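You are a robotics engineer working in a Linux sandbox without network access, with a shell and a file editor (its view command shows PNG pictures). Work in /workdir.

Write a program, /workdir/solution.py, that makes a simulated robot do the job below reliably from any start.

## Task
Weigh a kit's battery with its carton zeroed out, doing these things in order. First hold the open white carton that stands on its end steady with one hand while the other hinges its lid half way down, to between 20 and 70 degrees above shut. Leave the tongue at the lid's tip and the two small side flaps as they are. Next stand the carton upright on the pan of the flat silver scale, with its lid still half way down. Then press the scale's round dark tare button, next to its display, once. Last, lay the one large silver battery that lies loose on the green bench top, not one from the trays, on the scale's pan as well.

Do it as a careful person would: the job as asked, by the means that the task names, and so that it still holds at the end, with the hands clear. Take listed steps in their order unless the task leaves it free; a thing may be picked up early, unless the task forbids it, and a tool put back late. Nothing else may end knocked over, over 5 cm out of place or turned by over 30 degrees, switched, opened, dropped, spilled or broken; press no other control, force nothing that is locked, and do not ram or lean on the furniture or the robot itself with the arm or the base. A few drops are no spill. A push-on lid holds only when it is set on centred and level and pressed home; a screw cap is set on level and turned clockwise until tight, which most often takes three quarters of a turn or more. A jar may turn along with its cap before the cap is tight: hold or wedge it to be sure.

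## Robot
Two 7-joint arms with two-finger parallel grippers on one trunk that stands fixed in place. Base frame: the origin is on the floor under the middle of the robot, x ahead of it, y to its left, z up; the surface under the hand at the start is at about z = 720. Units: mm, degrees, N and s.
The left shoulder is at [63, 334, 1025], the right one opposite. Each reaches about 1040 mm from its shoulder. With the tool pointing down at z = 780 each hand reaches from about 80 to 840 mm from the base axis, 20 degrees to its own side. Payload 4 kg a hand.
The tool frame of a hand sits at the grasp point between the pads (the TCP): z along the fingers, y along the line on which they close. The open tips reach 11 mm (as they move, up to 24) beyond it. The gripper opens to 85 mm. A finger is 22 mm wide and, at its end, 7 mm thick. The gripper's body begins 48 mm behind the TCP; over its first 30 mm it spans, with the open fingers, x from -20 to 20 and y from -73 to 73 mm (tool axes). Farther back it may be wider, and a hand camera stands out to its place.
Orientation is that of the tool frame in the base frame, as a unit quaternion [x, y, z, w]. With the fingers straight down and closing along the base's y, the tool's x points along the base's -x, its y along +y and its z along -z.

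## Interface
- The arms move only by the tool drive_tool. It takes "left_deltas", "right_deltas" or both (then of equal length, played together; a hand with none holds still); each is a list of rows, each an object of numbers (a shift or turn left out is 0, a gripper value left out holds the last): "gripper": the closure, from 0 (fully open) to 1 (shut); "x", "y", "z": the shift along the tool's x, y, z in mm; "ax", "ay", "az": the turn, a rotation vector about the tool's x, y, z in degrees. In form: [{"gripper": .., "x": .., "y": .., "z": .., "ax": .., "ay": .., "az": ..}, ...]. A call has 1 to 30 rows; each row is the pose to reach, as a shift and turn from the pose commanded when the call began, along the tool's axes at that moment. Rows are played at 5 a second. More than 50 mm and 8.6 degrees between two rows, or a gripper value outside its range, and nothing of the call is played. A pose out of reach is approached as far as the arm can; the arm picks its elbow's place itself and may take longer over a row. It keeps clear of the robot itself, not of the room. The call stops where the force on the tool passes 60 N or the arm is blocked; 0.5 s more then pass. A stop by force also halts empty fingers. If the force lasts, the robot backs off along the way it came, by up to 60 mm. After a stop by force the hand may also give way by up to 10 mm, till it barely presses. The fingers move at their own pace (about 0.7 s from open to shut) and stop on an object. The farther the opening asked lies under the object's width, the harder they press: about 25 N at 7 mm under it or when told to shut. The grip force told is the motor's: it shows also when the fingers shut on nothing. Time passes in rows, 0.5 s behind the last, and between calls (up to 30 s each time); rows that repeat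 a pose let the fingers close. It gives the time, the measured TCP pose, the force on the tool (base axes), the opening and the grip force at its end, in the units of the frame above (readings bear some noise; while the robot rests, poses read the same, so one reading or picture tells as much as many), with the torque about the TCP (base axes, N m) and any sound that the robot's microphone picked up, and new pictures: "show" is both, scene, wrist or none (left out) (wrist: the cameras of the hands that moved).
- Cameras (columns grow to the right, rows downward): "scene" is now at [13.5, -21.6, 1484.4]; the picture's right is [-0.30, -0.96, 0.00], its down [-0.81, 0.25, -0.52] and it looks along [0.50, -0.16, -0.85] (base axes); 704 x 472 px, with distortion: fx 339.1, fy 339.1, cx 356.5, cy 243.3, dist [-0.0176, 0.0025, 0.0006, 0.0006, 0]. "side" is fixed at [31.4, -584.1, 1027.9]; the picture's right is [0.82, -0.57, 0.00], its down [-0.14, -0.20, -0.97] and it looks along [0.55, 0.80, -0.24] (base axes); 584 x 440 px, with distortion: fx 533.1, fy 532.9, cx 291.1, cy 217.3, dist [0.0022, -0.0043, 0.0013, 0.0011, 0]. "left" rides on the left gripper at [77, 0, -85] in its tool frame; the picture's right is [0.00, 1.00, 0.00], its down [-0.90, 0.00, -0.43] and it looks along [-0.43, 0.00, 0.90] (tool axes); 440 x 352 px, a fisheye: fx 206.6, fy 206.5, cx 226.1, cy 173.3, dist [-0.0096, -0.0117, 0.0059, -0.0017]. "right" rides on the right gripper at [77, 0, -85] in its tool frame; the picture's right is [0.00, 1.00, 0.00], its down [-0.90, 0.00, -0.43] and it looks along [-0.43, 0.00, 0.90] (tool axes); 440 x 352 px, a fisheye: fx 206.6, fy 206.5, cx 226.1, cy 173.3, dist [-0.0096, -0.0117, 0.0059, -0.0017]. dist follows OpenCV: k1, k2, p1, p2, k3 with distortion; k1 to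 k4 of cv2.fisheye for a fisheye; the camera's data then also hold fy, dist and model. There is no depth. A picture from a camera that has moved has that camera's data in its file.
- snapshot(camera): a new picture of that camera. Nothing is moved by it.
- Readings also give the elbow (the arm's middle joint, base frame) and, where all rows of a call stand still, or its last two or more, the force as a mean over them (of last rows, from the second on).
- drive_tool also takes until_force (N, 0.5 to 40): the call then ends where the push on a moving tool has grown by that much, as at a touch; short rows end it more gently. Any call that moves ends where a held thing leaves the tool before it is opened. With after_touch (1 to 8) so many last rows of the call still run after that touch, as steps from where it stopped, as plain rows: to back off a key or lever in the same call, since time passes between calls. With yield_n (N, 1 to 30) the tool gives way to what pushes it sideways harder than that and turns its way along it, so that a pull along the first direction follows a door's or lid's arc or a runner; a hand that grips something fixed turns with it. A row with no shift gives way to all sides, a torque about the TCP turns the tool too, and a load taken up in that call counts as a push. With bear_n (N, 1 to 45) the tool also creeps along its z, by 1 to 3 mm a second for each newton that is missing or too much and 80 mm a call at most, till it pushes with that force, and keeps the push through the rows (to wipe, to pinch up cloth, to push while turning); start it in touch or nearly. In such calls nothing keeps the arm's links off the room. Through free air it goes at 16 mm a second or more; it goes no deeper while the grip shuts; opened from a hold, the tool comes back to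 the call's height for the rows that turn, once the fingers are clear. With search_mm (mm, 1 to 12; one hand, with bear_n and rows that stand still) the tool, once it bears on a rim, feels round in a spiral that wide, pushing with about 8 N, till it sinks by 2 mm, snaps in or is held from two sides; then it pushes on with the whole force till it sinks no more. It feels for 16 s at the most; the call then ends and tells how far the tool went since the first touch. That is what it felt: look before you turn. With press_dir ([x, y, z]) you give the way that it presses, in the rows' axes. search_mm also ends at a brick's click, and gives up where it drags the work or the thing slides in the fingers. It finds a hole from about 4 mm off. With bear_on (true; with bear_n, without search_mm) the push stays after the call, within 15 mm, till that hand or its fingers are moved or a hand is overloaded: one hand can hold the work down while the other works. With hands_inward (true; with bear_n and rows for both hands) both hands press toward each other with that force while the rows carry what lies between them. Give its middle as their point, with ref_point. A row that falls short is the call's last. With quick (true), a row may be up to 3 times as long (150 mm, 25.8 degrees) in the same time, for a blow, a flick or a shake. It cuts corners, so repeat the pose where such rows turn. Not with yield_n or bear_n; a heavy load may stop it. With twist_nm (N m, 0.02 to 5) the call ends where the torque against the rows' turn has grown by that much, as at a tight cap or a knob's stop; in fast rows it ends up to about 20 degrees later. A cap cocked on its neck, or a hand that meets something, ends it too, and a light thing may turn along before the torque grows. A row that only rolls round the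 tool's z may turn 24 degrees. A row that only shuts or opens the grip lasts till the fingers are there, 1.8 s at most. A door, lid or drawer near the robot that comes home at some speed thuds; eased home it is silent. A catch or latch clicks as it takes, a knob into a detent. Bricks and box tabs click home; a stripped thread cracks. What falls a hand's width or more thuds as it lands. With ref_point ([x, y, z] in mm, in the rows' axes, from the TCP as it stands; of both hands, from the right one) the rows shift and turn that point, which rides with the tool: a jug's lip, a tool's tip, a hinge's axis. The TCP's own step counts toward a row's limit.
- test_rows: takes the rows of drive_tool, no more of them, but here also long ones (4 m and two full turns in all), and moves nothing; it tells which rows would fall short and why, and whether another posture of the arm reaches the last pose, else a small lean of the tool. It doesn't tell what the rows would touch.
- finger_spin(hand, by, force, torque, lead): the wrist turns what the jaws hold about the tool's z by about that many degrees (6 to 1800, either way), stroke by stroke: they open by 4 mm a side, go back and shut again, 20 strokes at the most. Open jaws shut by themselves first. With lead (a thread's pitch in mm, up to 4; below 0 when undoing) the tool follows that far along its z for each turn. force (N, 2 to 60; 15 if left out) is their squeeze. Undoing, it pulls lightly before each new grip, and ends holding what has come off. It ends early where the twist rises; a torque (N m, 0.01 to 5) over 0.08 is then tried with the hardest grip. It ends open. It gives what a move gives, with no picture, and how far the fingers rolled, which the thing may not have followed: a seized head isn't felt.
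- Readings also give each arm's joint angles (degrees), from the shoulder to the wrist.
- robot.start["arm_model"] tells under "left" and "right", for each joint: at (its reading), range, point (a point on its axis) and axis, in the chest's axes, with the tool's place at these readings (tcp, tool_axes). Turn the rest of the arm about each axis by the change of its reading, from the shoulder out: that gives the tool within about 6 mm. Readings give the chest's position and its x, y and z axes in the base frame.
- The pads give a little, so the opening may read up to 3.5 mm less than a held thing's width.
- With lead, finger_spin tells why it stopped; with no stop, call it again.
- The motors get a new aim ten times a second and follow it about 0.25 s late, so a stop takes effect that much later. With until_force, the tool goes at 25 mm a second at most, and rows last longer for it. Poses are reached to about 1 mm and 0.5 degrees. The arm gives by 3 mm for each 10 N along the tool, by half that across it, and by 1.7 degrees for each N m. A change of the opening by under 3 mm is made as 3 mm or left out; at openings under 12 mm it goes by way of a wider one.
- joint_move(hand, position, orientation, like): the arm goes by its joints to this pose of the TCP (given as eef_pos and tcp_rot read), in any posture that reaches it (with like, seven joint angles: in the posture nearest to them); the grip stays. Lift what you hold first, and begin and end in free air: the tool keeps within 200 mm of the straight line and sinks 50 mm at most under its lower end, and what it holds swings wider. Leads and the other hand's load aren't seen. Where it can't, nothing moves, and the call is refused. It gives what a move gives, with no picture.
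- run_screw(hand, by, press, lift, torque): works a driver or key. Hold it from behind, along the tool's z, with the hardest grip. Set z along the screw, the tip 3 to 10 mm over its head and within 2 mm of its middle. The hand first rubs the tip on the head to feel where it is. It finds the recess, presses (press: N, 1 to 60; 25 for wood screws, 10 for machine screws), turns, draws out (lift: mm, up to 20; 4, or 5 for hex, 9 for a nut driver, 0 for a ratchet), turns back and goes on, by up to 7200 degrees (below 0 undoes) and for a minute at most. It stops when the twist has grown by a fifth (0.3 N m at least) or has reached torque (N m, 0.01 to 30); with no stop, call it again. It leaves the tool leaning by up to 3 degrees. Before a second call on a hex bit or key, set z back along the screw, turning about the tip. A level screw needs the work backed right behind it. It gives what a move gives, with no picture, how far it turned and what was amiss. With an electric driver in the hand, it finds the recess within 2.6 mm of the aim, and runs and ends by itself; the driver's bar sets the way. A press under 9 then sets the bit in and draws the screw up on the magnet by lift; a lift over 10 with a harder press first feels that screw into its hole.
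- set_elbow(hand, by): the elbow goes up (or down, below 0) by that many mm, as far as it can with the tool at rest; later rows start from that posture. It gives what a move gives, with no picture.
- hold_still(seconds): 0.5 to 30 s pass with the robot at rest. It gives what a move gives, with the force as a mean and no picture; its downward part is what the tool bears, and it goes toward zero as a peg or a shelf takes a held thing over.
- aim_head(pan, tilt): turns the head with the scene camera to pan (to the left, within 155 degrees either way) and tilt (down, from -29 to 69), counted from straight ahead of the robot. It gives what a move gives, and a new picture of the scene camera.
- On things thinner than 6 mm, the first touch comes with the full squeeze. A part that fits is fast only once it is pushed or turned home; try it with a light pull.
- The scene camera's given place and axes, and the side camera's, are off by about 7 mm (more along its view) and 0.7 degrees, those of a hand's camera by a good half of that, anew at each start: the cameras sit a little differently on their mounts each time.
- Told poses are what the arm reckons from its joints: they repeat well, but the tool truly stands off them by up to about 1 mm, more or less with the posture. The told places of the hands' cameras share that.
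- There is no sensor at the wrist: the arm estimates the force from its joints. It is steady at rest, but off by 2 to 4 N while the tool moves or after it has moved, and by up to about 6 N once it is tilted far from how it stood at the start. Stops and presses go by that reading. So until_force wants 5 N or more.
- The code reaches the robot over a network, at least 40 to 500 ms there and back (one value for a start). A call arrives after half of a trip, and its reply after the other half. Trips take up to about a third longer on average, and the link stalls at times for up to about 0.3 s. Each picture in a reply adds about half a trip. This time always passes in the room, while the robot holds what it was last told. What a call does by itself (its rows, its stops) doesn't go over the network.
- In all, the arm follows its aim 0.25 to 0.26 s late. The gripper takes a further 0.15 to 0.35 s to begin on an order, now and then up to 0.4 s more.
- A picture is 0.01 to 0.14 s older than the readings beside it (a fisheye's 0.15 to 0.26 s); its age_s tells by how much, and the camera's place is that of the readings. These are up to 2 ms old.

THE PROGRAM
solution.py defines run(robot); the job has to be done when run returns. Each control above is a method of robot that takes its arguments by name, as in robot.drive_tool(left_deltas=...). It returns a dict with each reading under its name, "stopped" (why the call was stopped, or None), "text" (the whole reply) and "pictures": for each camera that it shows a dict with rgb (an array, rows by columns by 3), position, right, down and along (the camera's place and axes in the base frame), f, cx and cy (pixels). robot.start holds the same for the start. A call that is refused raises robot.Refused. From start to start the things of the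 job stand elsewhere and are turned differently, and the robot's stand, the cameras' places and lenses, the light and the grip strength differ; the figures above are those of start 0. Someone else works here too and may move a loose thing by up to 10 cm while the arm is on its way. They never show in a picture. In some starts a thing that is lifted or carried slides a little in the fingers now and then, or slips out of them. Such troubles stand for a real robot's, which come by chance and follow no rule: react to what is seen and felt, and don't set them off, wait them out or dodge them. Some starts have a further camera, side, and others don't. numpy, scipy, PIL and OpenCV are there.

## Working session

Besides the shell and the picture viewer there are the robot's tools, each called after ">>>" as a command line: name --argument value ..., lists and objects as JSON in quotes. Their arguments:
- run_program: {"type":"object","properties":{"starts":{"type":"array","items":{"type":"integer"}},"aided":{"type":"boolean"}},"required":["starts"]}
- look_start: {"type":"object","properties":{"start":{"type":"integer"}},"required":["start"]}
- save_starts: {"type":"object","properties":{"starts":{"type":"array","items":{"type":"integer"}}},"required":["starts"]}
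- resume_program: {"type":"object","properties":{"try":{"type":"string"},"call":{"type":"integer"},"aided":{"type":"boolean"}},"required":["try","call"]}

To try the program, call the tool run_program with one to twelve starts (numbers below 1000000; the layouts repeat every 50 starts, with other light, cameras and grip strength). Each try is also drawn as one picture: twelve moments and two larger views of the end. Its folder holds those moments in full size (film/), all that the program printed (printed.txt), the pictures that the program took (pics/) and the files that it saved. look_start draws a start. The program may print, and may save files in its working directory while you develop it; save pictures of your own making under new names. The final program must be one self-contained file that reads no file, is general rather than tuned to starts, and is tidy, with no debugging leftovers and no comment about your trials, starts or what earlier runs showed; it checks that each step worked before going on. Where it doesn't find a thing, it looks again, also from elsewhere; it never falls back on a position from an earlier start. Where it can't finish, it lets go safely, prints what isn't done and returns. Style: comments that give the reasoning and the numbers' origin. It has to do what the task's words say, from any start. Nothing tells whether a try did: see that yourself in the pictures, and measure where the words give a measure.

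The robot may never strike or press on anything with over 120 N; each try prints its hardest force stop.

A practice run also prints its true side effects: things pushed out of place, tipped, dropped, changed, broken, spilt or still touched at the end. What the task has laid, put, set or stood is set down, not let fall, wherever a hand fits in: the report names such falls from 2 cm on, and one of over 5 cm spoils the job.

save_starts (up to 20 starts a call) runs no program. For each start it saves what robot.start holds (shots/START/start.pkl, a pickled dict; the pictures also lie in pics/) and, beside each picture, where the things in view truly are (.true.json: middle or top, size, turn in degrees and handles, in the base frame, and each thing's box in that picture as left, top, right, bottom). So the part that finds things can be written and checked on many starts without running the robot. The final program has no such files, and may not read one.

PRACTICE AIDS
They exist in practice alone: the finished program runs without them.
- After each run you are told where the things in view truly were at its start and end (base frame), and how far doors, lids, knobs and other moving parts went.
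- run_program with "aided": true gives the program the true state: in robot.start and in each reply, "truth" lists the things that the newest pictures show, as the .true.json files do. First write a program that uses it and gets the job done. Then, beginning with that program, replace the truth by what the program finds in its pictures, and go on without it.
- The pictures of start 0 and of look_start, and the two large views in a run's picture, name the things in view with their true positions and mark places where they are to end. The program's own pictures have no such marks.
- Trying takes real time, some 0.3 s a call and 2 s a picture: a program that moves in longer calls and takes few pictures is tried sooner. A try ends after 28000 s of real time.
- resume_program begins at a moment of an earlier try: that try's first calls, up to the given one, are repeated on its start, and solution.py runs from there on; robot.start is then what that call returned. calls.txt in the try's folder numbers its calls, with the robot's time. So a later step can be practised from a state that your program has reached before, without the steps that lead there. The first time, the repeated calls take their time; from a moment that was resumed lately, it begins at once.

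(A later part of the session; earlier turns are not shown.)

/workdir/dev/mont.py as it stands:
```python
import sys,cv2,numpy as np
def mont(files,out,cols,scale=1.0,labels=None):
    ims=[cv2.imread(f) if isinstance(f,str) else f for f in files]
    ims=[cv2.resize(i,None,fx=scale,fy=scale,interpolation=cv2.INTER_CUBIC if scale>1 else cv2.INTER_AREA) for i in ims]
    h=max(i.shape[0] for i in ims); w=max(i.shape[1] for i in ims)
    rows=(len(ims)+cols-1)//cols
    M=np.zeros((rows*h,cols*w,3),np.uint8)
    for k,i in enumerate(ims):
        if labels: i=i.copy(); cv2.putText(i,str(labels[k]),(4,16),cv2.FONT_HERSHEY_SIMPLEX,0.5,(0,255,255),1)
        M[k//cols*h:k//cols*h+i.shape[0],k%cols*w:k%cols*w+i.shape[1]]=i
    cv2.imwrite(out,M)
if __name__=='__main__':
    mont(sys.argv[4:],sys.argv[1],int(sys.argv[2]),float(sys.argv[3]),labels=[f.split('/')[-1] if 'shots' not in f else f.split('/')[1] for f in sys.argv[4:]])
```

View /workdir/dev/m.png

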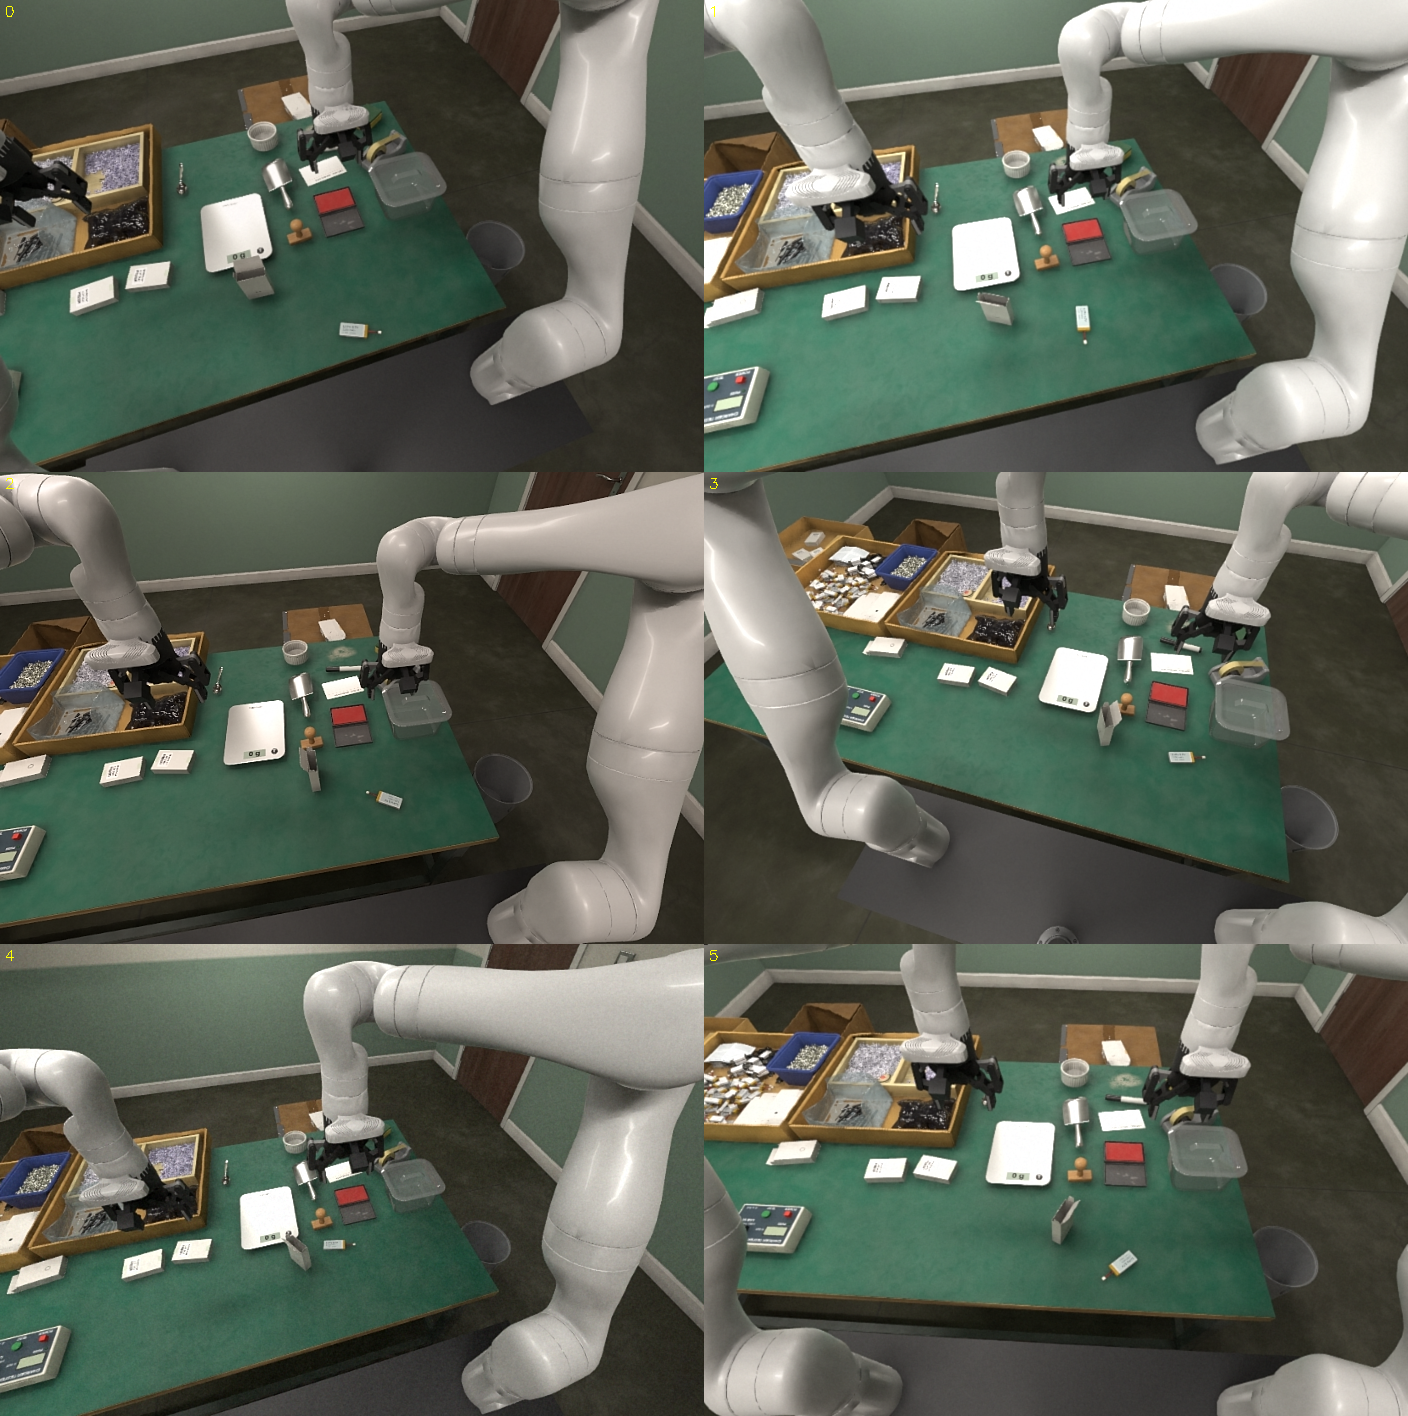

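View /workdir/dev/m2.png

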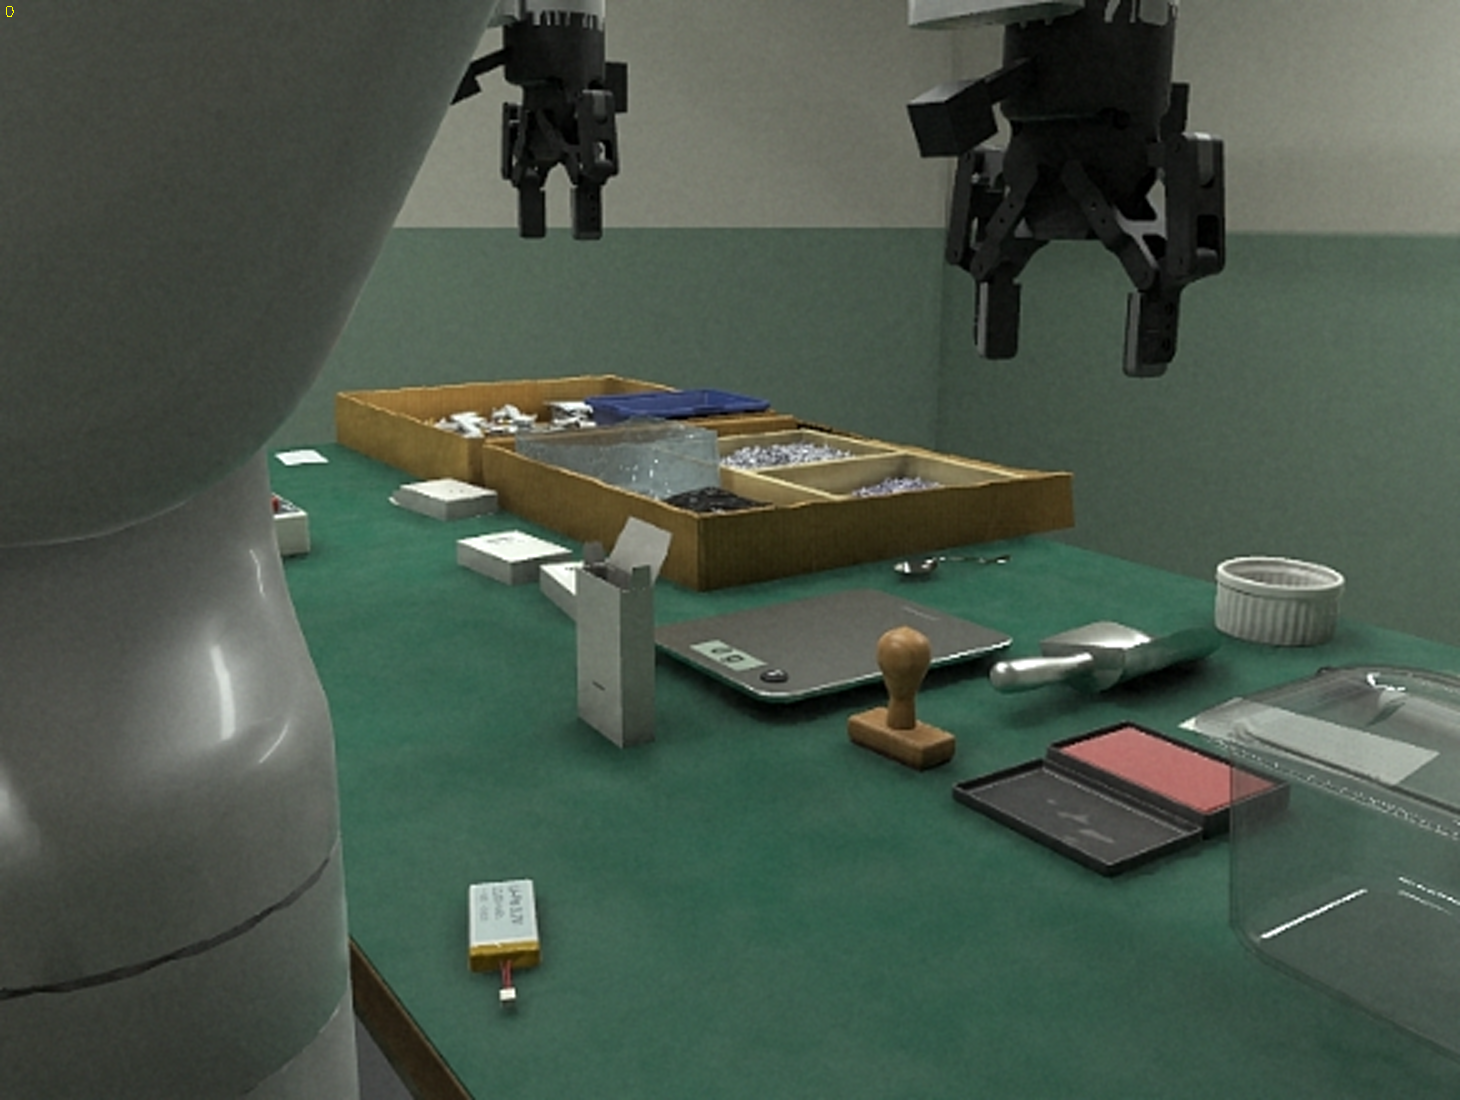

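```bash
cd /workdir; cat > dev/summ2.py <<'E'
import json,glob,pickle,sys,os
import numpy as np, collections
A=collections.defaultdict(list)
for s in range(30):
    T=[]
    for f in glob.glob(f'shots/{s}/pics/*.true.json'):
        T+=json.load(open(f))['things']
    pan=[t for t in T if t['name']=='packing scale pan'][0]['top']
    seen=set()
    for t in T:
        if 'centre' in t and 'yaw' in t:
            k=(t['name'],t['centre'][0]-pan[0],t['centre'][1]-pan[1],t['yaw'])
            if k in seen: continue
            seen.add(k); A[t['name']].append(k[1:]+(tuple(t['size']),))
for n,v in A.items():
    a=np.array([x[:3] for x in v]); print(n,v[0][3],len(v),a.min(0),a.max(0))
E
python3 dev/summ2.py
cat > dev/base.py <<'E'
import math
import numpy as np
import cv2
from scipy.spatial.transform import Rotation as Rot

UP=np.array([0,0,1.])
def unit(v):
    v=np.asarray(v,float); return v/np.linalg.norm(v)
def hdir(a): return np.array([math.cos(math.radians(a)),math.sin(math.radians(a)),0.])
def frame(z,x):
    z=unit(z); x=unit(np.asarray(x,float)-z*np.dot(x,z)); return np.column_stack([x,np.cross(z,x),z])
def aimed(az,pitch,camup=True):
    d=hdir(az); c,s=math.cos(math.radians(pitch)),math.sin(math.radians(pitch))
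    z=d*c-UP*s; x=d*s+UP*c
    return frame(z,x if camup else -x)
class Bot:
    def __init__(s,robot):
        s.r=robot; s.last=robot.start; s.truth={}; s.take(robot.start)
    def take(s,rep):
        if 'left_eef_pos' in rep: s.last=rep
        for t in rep.get('truth') or []: s.truth[t['name']]=t
        return rep
    def pose(s,h):
        return np.array(s.last[h+'_eef_pos'],float),Rot.from_quat(s.last[h+'_tcp_rot']).as_matrix()
    def rows(s,h,path,step=40,astep=8,grip=None):
        p0,R0=s.pose(h); out=[]; pa,Ra=p0,R0
        for p,R in path:
            p=np.asarray(p,float); R=Ra if R is None else R
            rv=Rot.from_matrix(Ra.T@R).as_rotvec()
            n=max(1,math.ceil(max(np.linalg.norm(p-pa)/step,np.degrees(np.linalg.norm(rv))/astep)))
            for k in range(1,n+1):
                d=R0.T@(pa+(p-pa)*k/n-p0); t=Rot.from_matrix(R0.T@Ra@Rot.from_rotvec(rv*k/n).as_matrix()).as_rotvec(degrees=True)
                row=dict(zip(('x','y','z','ax','ay','az'),map(float,(*d,*t))))
                if grip is not None: row['gripper']=grip
                out.append(row)
            pa,Ra=p,R
        return out
    def go(s,h,p,R=None,step=40,astep=8,grip=None,**kw):
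        while True:
            rows=s.rows(h,[(p,R)],step,astep,grip)
            if len(rows)<=30: return s.take(s.r.drive_tool(**{h+'_deltas':rows},**kw))
            rep=s.take(s.r.drive_tool(**{h+'_deltas':rows[:20]},**{k:v for k,v in kw.items() if k!='show'}))
            if rep['stopped']: return rep
    def grip(s,h,g,n=1,**kw):
        return s.take(s.r.drive_tool(**{h+'_deltas':[{'gripper':g}]*n},**kw))
    def jm(s,h,p,R,like=None):
        kw={} if like is None else {'like':[float(x) for x in like]}
        return s.take(s.r.joint_move(hand=h,position=[float(x) for x in p],orientation=[float(x) for x in Rot.from_matrix(R).as_quat()],**kw))
    def snap(s,c):
        return s.take(s.r.snapshot(camera=c))
E
cat > dev/e1.py <<'E'
def run(robot):
    b=Bot(robot)
    print(robot.start.keys()); print(robot.start.get('truth'))
    c=b.truth['bar-marked carton']; C=np.array(c['centre']); yaw=c['yaw']
    rep=b.take(robot.aim_head(pan=5,tilt=60)); print(rep['text'])
    D=frame(-UP,[-1,0,0])
    rep=b.go('right',[C[0]+10,C[1]-60,930],D,show='wrist'); print(rep['text'])
    B=np.array(b.truth['large battery']['centre'])
    rep=b.go('right',[B[0]+20,B[1],830],D,show='wrist'); print(rep['text'])
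    rep=b.go('right',[B[0]+20,B[1],930],D)
    rep=b.go('right',[580,80,900],D,show='wrist'); print(rep['text'])
    rep=b.go('right',[450,-200,950],D,grip=1.0,show='wrist')
    b.snap('side')
    R=aimed(yaw,20); d=hdir(yaw)
    G=C-d*14; G[2]=770
    rows=b.rows('left',[(G-R[:,2]*150+UP*50,R)],400,40)
    print(robot.test_rows(left_deltas=rows))
    rep=b.jm('left',G-R[:,2]*150+UP*80,R); print(rep['text'])
    b.snap('left')
    rep=b.go('left',G-R[:,2]*80,R,show='wrist'); print(rep['text'])
    rep=b.go('left',G,R,step=15,show='both'); print(rep['text'])
    b.snap('side')
    for g in (0.6,0.7,0.74,0.78):
        rep=b.grip('left',g,3); print(g,rep['left_opening'],rep['left_grasp_force'],rep['left_ft_force'])
    print(b.snap('left')['text'])
    b.snap('side')
    print(b.truth)
E
cat dev/base.py dev/e1.py > solution.py
```

```text
bar-marked carton (62.0, 22.0, 98.0) 30 [-258. -159. -176.] [-178.  -15.  159.]
large battery (94.0, 29.0, 9.0) 30 [-396. -427. -116.] [-167.  -91.  171.]
kit tub lid (176.0, 162.0, 18.0) 29 [ -58. -465.   90.] [ -58. -465.   90.]
rubber stamp (62.0, 32.0, 78.0) 30 [ -88. -160.   95.] [ -88. -160.   95.]
ink pad (110.0, 144.0, 16.0) 29 [ -38. -280.   90.] [ -38. -280.   90.]
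clear kit tub (176.0, 162.0, 100.0) 27 [ -58. -465.   90.] [ -58. -465.   90.]
sealed kit carton (62.0, 98.0, 22.0) 55 [ -98.  220. -175.] [-88. 350. 170.]
parts scoop (219.0, 75.0, 41.0) 7 [ 102. -145. -175.] [ 102. -145. -175.]
lot card (127.0, 76.0, 0.0) 13 [ 132. -280.   99.] [ 132. -280.   99.]
packing scale (170.0, 220.0, 18.0) 25 [-18.   0. -90.] [-18.   0. -90.]
tape dispenser (150.0, 58.0, 72.0) 2 [ 122. -470.  114.] [ 122. -470.  114.]
small screwdriver (73.0, 7.0, 6.0) 4 [ 82. 462.  -7.] [ 92. 493. 171.]
```

>>> run_program --starts '[0]' --aided true

```text
start 0: the program ran to its end; ended at 37 s after 19 calls; force stops 0; side effects: carton is still touched; picture: runs/003_start0/film.png
truly, at the start (base frame, mm): bar-marked carton middle [408.0, 95.0, 769.0], turned -93.0 degrees; bar-marked carton lid middle [424.0, 94.0, 827.0], turned to 118.0 degrees (shut 0.0, open 150.0); packing scale pan top [618.0, 130.0, 738.0], turned -90.0 degrees; packing scale tare button middle [514.0, 75.0, 739.0], slid to -0.0 (shut 0.0, open 2.0); large battery middle [242.0, -103.0, 724.0], turned -113.0 degrees; kit tub lid middle [560.0, -335.0, 826.0], turned 90.0 degrees; rubber stamp middle [530.0, -30.0, 759.0], turned 95.0 degrees; ink pad middle [580.0, -150.0, 728.0], turned 90.0 degrees; bar-marked carton plain-side flap middle [408.0, 63.0, 824.0], turned to 100.0 degrees (shut 0.0, open 120.0); clear kit tub middle [560.0, -335.0, 770.0], turned 90.0 degrees; bar-marked carton tongue middle [431.0, 94.0, 841.0], turned to 106.0 degrees (shut 18.0, open 108.0); sealed kit carton middle [530.0, 350.0, 731.0], turned 170.0 degrees; sealed kit carton middle [520.0, 480.0, 731.0], turned -175.0 degrees; bar-marked carton seam-side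 flap middle [412.0, 127.0, 824.0], turned to 100.0 degrees (shut 0.0, open 120.0); parts scoop middle [720.0, -15.0, 741.0], turned -175.0 degrees; lot card middle [750.0, -150.0, 720.0], turned 99.0 degrees
truly, at the end (base frame, mm): bar-marked carton middle [408.0, 95.0, 769.0], turned -93.0 degrees; bar-marked carton lid middle [424.0, 94.0, 827.0], turned to 117.9 degrees (shut 0.0, open 150.0); packing scale pan top [618.0, 130.0, 738.0], turned -90.0 degrees; packing scale tare button middle [514.0, 75.0, 739.0], slid to -0.0 (shut 0.0, open 2.0); large battery middle [242.0, -103.0, 724.0], turned -113.0 degrees; bar-marked carton seam-side flap middle [412.0, 127.0, 824.0], turned to 100.0 degrees (shut 0.0, open 120.0); bar-marked carton plain-side flap middle [408.0, 63.0, 824.0], turned to 100.0 degrees (shut 0.0, open 120.0); bar-marked carton tongue middle [431.0, 94.0, 841.0], turned to 106.0 degrees (shut 18.0, open 108.0); rubber stamp middle [530.0, -30.0, 759.0], turned 95.0 degrees; packing scale middle [600.0, 130.0, 729.0], turned -90.0 degrees; kit tub lid middle [560.0, -335.0, 826.0], turned 90.0 degrees; clear kit tub middle [560.0, -335.0, 770.0], turned 90.0 degrees; sealed kit carton middle [530.0, 350.0, 731.0], turned 170.0 degrees; ink pad middle [580.0, -150.0, 728.0], turned 90.0 degrees; parts scoop middle [720.0, -15.0, 741.0], turned -175.0 degrees; lot card middle [750.0, -150.0, 720.0], turned 99.0 degrees
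truly, parts that move: bar-marked carton lid turns from 0 (shut) to 150 (open) degrees: 118 at the start, 117.9 to 118 on the way, 117.9 at the end; packing scale tare button slides from 0 (shut) to 2 (open) mm: -0 at the start, -0 to -0 on the way, -0 at the end; bar-marked carton plain-side flap turns from 0 (shut) to 120 (open) degrees: 100 at the start, 100 to 100 on the way, 100 at the end; bar-marked carton tongue turns from 18 (shut) to 108 (open) degrees: 106 at the start, 106 to 106 on the way, 106 at the end; bar-marked carton seam-side flap turns from 0 (shut) to 120 (open) degrees: 100 at the start, 100 to 100 on the way, 100 at the end
, 826.0], 'size': [176.0, 162.0, 18.0], 'yaw': 90.0, 'tilt': 0, 'foot_top_z': [817.0, 835.0], 'handles': [[560.0, -335.0, 833.0]]}, 'rubber stamp': {'name': 'rubber stamp', 'centre': [530.0, -30.0, 759.0], 'size': [62.0, 32.0, 78.0], 'yaw': 95.0, 'tilt': 0, 'foot_top_z': [720.0, 798.0], 'handles': [[530.0, -30.0, 781.0]]}, 'ink pad': {'name': 'ink pad', 'centre': [580.0, -150.0, 728.0], 'size': [110.0, 144.0, 16.0], 'yaw': 90.0, 'tilt': 0, 'foot_top_z': [720.0, 736.0]}, 'bar-marked carton plain-side flap': {'name': 'bar-marked carton plain-side flap', 'centre': [408.0, 63.0, 824.0], 'handles': [[408.0, 62.0, 828.0]], 'moves': 'turns', 'axis': [1.0, -0.05, -0.01], 'pivot': [408.0, 64.0, 817.0], 'now': 100.0, 'shut_open': [0.0, 120.0]}, 'clear kit tub': {'name': 'clear kit tub', 'centre': [560.0, -335.0, 770.0], 'size': [176.0, 162.0, 100.0], 'yaw': 90.0, 'tilt': 0, 'foot_top_z': [720.0, 820.0]}, 'bar-marked carton tongue': {'name': 'bar-marked carton tongue', 'centre': [431.0, 94.0, 841.0], 'handles': [[432.0, 94.0, 843.0]], 'moves': 'turns', 'axis': [0.05, 1.0, 0.0], 'pivot': [428.0, 94.0, 835.0], 'now': 106.0, 'shut_open': [18.0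, 108.0]}, 'sealed kit carton': {'name': 'sealed kit carton', 'centre': [530.0, 350.0, 731.0], 'size': [62.0, 98.0, 22.0], 'yaw': 170.0, 'tilt': 0, 'foot_top_z': [720.0, 742.0]}, 'bar-marked carton seam-side flap': {'name': 'bar-marked carton seam-side flap', 'centre': [412.0, 127.0, 824.0], 'handles': [[412.0, 128.0, 828.0]], 'moves': 'turns', 'axis': [-1.0, 0.05, 0.01], 'pivot': [412.0, 126.0, 817.0], 'now': 100.0, 'shut_open': [0.0, 120.0]}, 'parts scoop': {'name': 'parts scoop', 'centre': [720.0, -15.0, 741.0], 'size': [219.0, 75.0, 41.0], 'yaw': -175.0, 'tilt': 0, 'foot_top_z': [720.0, 761.0], 'handles': [[655.0, -22.0, 745.0]]}, 'lot card': {'name': 'lot card', 'centre': [750.0, -150.0, 720.0], 'size': [127.0, 76.0, 0.0], 'yaw': 99.0, 'tilt': 0, 'foot_top_z': [720.0, 720.0]}, 'packing scale': {'name': 'packing scale', 'centre': [600.0, 130.0, 729.0], 'size': [170.0, 220.0, 18.0], 'yaw': -90.0, 'tilt': 0, 'foot_top_z': [720.0, 738.0]}, 'black parts bag': {'name': 'black parts bag', 'centre': [718.0, 431.0, 742.0], 'corners': [[642.0, 510.0, 727.0], [656.0, 339.0, 727.0], [797.0, 350.0, 737.0], [779.0, 525.0, 736.0]], 'top_z': 772.0}, 'dosing spoon': {'name': 'dosing spoon', 'centre': [850.0, 263.0, 727.0], 'size': [140.0, 29.0, 14.0], 'yaw': -180.0, 'tilt': 0, 'foot_top_z': [720.0, 734.0], 'handles': [[869.0, 263.0, 727.0]]}}
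```

```bash
cd /workdir; ls runs/003_start0 runs/003_start0/pics | head -60; cut -c1-200 runs/003_start0/printed.txt | grep -v -e '^chest' -e '^head' | sed -n '1,200p' | grep -v -e ft_torque | tail -75 | head -70; cut -c1-150 runs/003_start0/calls.txt
```

```text
runs/003_start0:
calls.txt
film
film.png
pics
printed.txt
solution.py

runs/003_start0/pics:
000_left.json
000_left.png
000_right.json
000_right.png
000_scene.json
000_scene.png
000_side.json
000_side.png
001_scene.json
001_scene.png
002_right.json
002_right.png
003_right.json
003_right.png
006_right.json
006_right.png
007_right.json
007_right.png
009_side.json
009_side.png
013_left.json
013_left.png
014_left.json
014_left.png
015_left.json
015_left.png
015_scene.json
015_scene.png
016_side.json
016_side.png
022_left.json
022_left.png
023_side.json
023_side.png
right_opening: 85.3
right_grasp_force: 0.1
right_joint angles: [20.2, 26.5, -36.2, 129.2, 29.2, 32.3, 101.3]
right_elbow: [235.0, -272.0, 1402.9]
right joints allow a turn about the tool's z of: [360.0, -120.0]
time_s: 9.6
left_eef_pos: [510.8, 358.9, 1021.9]
left_tcp_rot: [0.001, 1.0, -0.001, 0.0]
left_ft_force: [-0.5, 0.0, -0.2]
left_opening: 85.3
left_grasp_force: 0.0
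left_joint angles: [36.2, 30.1, 64.7, 86.7, -27.4, 80.5, -149.9]
left_elbow: [239.9, 209.9, 1385.9]
right_eef_pos: [580.2, 79.8, 900.3]
right_tcp_rot: [0.003, 1.0, 0.002, 0.0]
right_ft_force: [0.2, -0.6, -1.0]
right_opening: 85.3
right_grasp_force: 0.1
right_joint angles: [28.3, 60.1, -33.6, 41.1, 28.7, 84.2, 129.9]
right_elbow: [383.1, -164.1, 1238.0]
right joints allow a turn about the tool's z of: [330.0, -50.0]
{'stopped': None, 'text': 'every row is in reach', 'every row is in reach': '', 'truth': [{'name': 'bar-marked carton', 'centre': [408.0, 95.0, 769.0], 'size': [62.0, 22.0, 98.0], 'yaw': -93.0, 'tilt'
time_s: 25.2
left_eef_pos: [416.1, 249.8, 901.4]
left_tcp_rot: [-0.565, 0.594, -0.394, -0.417]
left_ft_force: [-1.8, -1.5, 1.9]
left_opening: 85.3
left_grasp_force: 0.1
left_joint angles: [105.4, -97.3, 88.4, 112.4, 32.4, 59.7, 72.1]
left_elbow: [182.0, 730.0, 977.0]
right_eef_pos: [451.9, -199.8, 950.9]
right_tcp_rot: [0.0, 1.0, -0.003, 0.0]
right_ft_force: [-0.1, 0.6, -1.7]
right_opening: 0.0
right_grasp_force: 20.3
right_joint angles: [-11.9, 26.0, -43.1, 99.7, 20.0, 62.4, 142.2]
right_elbow: [235.0, -373.8, 1404.9]
time_s: 26.9
left_eef_pos: [413.0, 183.1, 797.3]
left_tcp_rot: [-0.562, 0.595, -0.397, -0.416]
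left_ft_force: [-0.7, -1.5, 1.0]
left_opening: 85.3
left_grasp_force: 0.1
left_joint angles: [110.5, -107.0, 100.7, 114.9, 44.9, 47.9, 74.5]
left_elbow: [214.1, 703.8, 907.9]
right_eef_pos: [451.9, -199.9, 950.9]
right_tcp_rot: [0.0, 1.0, -0.003, 0.0]
right_ft_force: [-0.3, 0.4, -1.4]
right_opening: 0.0
right_grasp_force: 19.9
right_joint angles: [-11.9, 26.0, -43.1, 99.7, 20.0, 62.4, 142.2]
right_elbow: [235.0, -373.8, 1404.9]
left joints allow a turn about the tool's z of: [120.0, -350.0]
time_s: 28.8
left_eef_pos: [409.2, 109.1, 770.0]
left_tcp_rot: [-0.562, 0.595, -0.396, -0.415]
left_ft_force: [-1.4, 0.1, -0.1]
left_opening: 85.3
left_grasp_force: 0.0
left_joint angles: [119.6, -108.1, 106.6, 117.6, 51.5, 34.2, 69.7]
left_elbow: [270.1, 672.9, 899.8]
right_eef_pos: [451.9, -199.9, 950.9]
right_tcp_rot: [0.0, 1.0, -0.003, 0.0]
right_ft_force: [-0.2, 0.5, -1.6]
right_opening: 0.0
right_grasp_force: 19.8
right_joint angles: [-11.9, 26.0, -43.1, 99.7, 20.0, 62.4, 142.2]
right_elbow: [235.0, -373.8, 1404.9]
left joints allow a turn about the tool's z of: [120.0, -350.0]
0.6 33.9 0.1 [-0.5, 0.5, 1.6]
1 1.4 s aim_head
2 3.4 s drive_tool
3 5.6 s drive_tool
4 6.9 s drive_tool
5 9.6 s drive_tool
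6 12.7 s drive_tool
7 12.9 s snapshot
8 13.2 s test_rows
9 25.2 s joint_move
10 25.3 s snapshot
11 26.9 s drive_tool
12 28.8 s drive_tool
13 29.2 s snapshot
14 31.5 s drive_tool
15 33.2 s drive_tool
16 34.4 s drive_tool
17 36.2 s drive_tool
18 36.3 s snapshot
19 36.6 s snapshot
```

View /workdir/runs/003_start0/film.png

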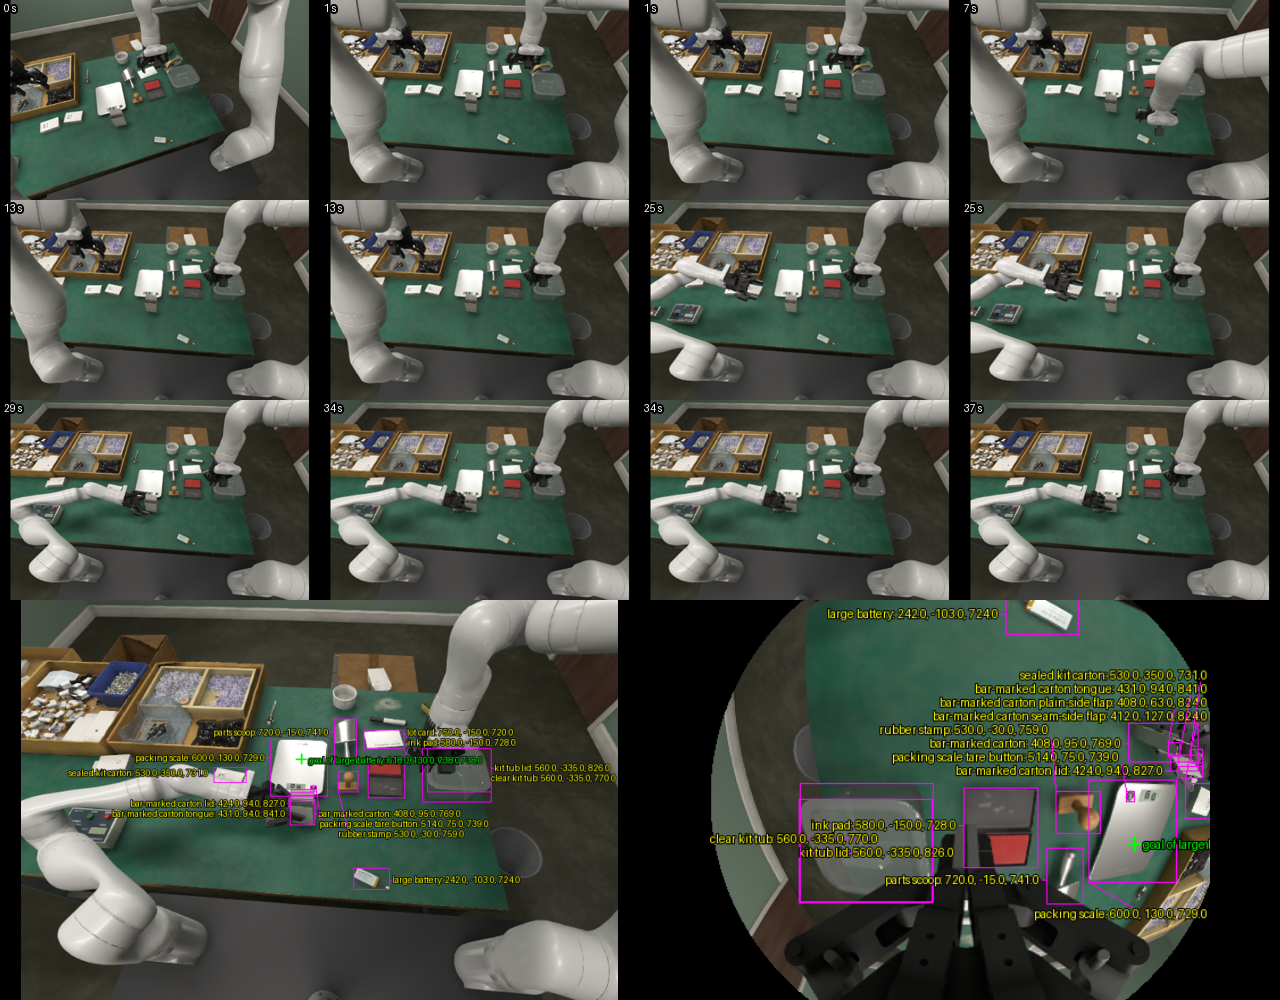

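```bash
cd /workdir; P=runs/003_start0/pics; grep -E '^0\.[67]' runs/003_start0/printed.txt; python3 dev/mont.py dev/m.png 2 1.7 $P/002_right.png $P/003_right.png $P/006_right.png $P/013_left.png $P/014_left.png $P/022_left.png; python3 dev/mont.py dev/m2.png 1 2.2 $P/023_side.png
```

```text
0.6 33.9 0.1 [-0.5, 0.5, 1.6]
0.7 26.1 0.0 [-0.4, 0.6, 1.4]
0.74 22.0 0.2 [-0.4, 0.6, 1.6]
0.78 21.5 7.2 [-0.4, 0.6, 1.4]
```

View /workdir/dev/m.png

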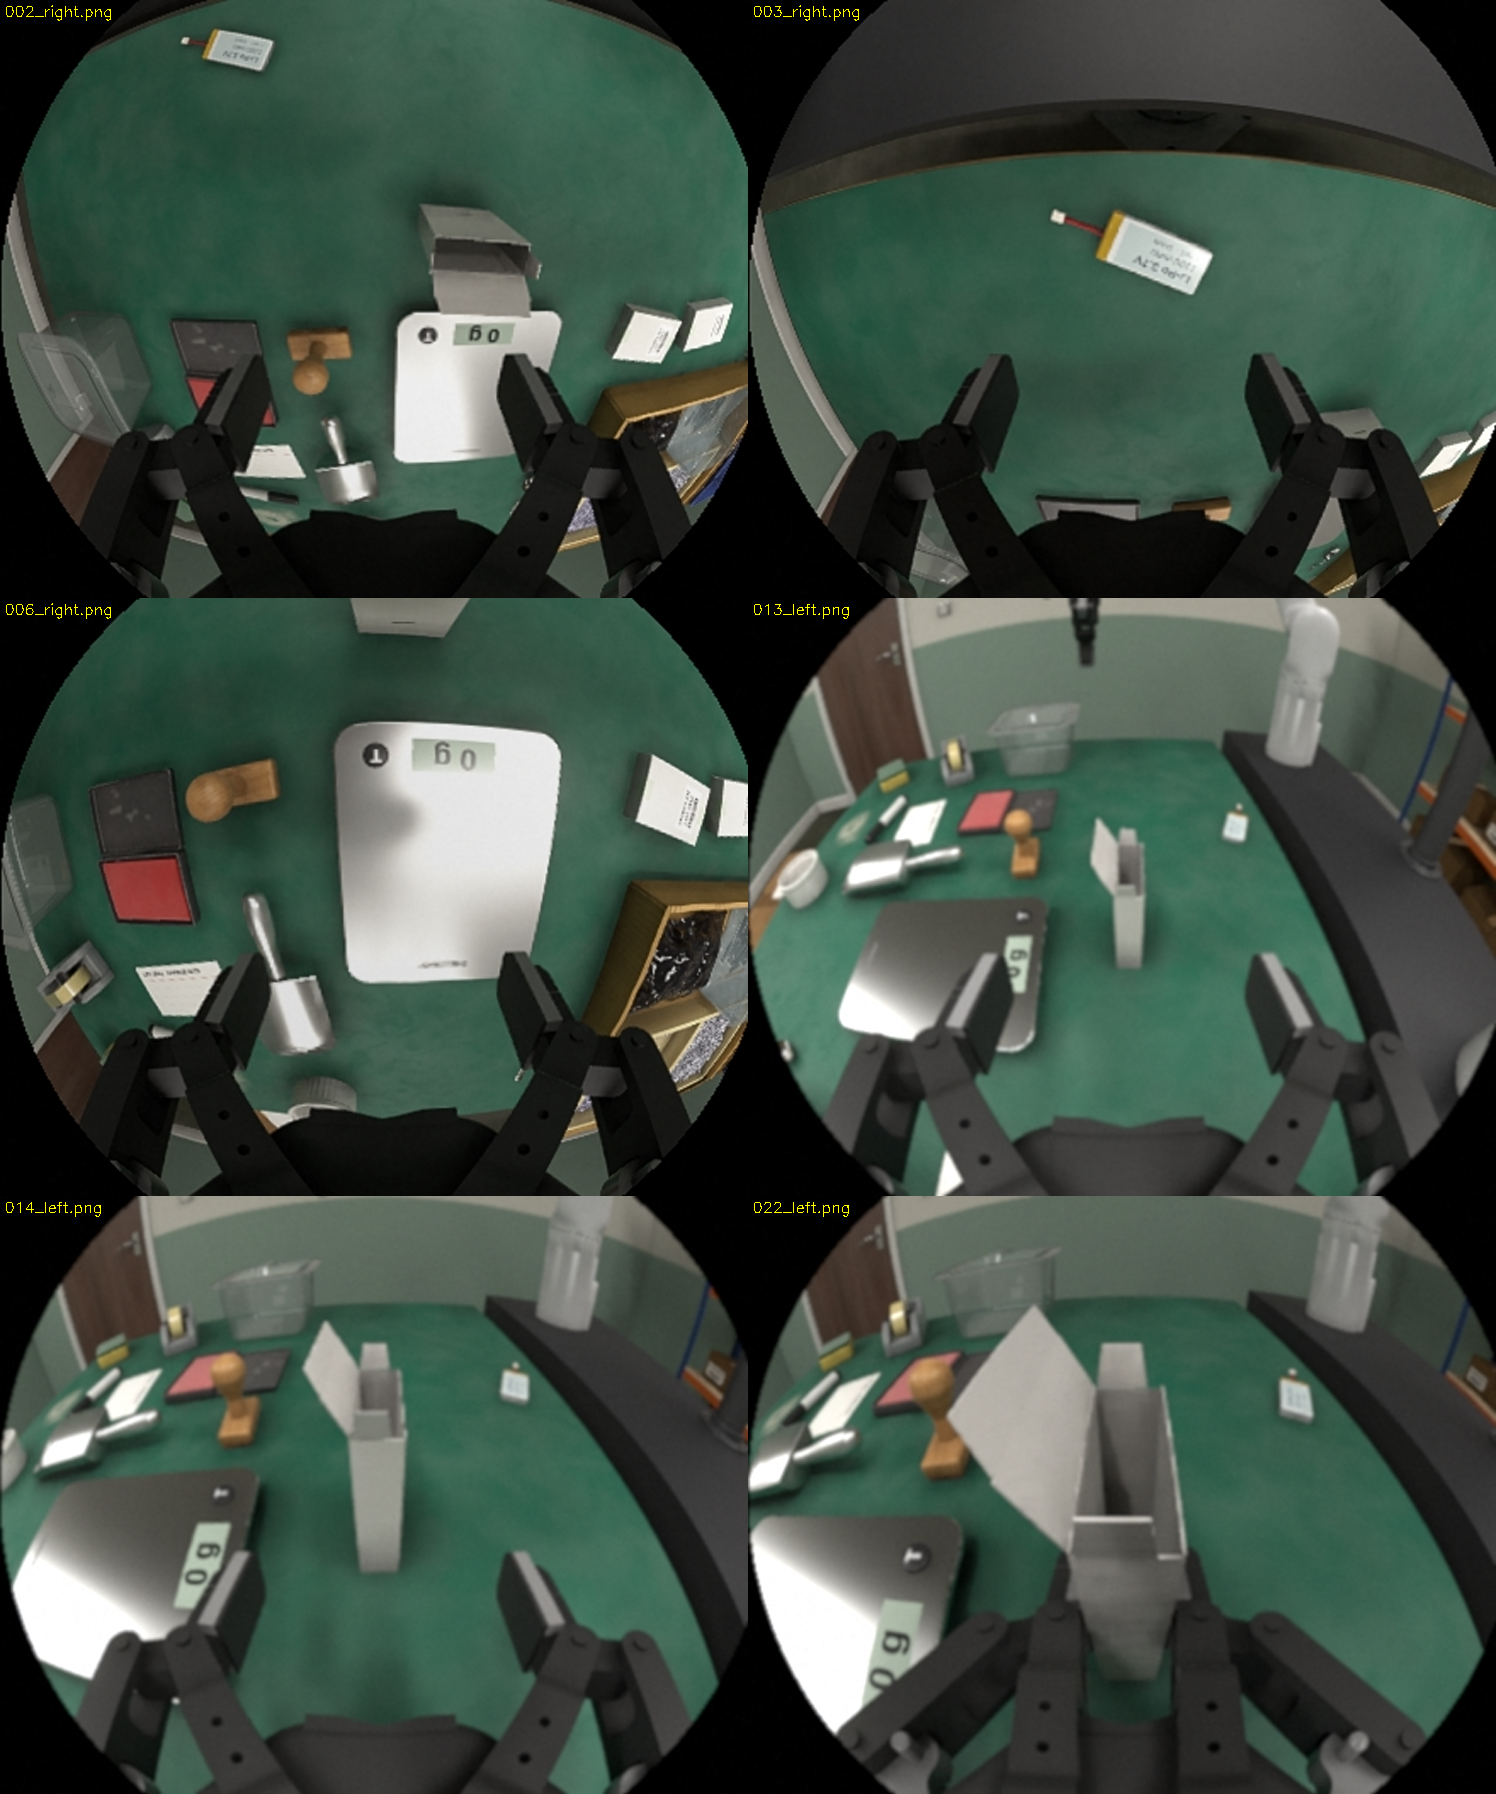

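View /workdir/dev/m2.png

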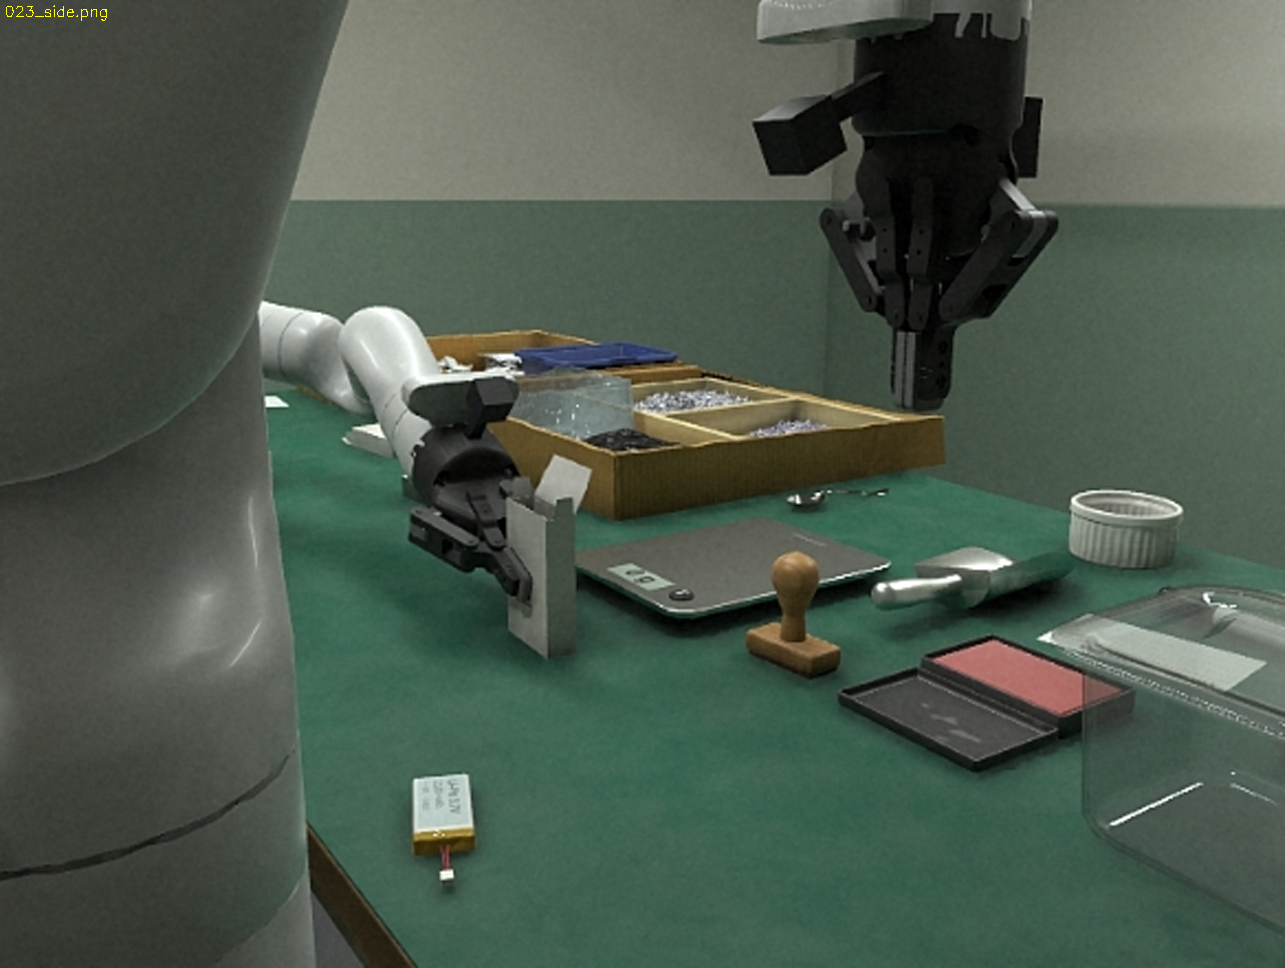

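```bash
cd /workdir; cat > dev/e2.py <<'E'
def run(robot):
    b=Bot(robot); b.snap('left')
    c=b.truth['bar-marked carton']; C=np.array(c['centre']); yaw=c['yaw']
    u=hdir(yaw); v=hdir(yaw+90); H=C+v*11+UP*49
    def e(t): return -v*math.cos(math.radians(t))+UP*math.sin(math.radians(t))
    def n(t): return e(t+90)
    def tip(th,phi,r=13):
        R=frame(-e(phi),u)
        return H+e(th)*r+e(phi)*24+n(phi)*7,R
    def st(tag):
        t=b.truth; print(tag,b.last['time_s'],'lid',t['bar-marked carton lid']['now'],'tongue',t['bar-marked carton tongue']['now'],t['bar-marked carton plain-side flap']['now'],t['bar-marked carton seam-side flap']['now'],t['bar-marked carton']['centre'],t['bar-marked carton']['tilt'],b.last['right_ft_force'],b.last['stopped'])
    p,R=tip(118,128); p=p+n(118)*12
    b.go('right',p+e(128)*70,R); print(b.last['text'])
    b.go('right',p,R,step=20); b.snap('left'); b.snap('right'); b.snap('side'); st('pre')
    prev=130
    for th in (90,60,40,25,15):
        path=[tip(t,min(128,t+85)) for t in np.linspace(prev,th,6)]
        b.take(robot.drive_tool(right_deltas=b.rows('right',path,5,4))); st('at(nopic) %d'%th); b.snap('left'); st('at %d'%th)
        path=[tip(t,min(128,th+85)) for t in np.linspace(th,th+50,5)]
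        b.take(robot.drive_tool(right_deltas=b.rows('right',path,5,4))); b.snap('left'); st('rel')
        b.take(robot.hold_still(seconds=5)); st('5s')
        prev=th+50
    b.go('right',b.pose('right')[0]+UP*60)
    for i in range(3):
        b.take(robot.hold_still(seconds=30)); b.snap('left'); st('30s')
E
cat dev/base.py dev/e2.py > solution.py
```

```text
(no output)
```

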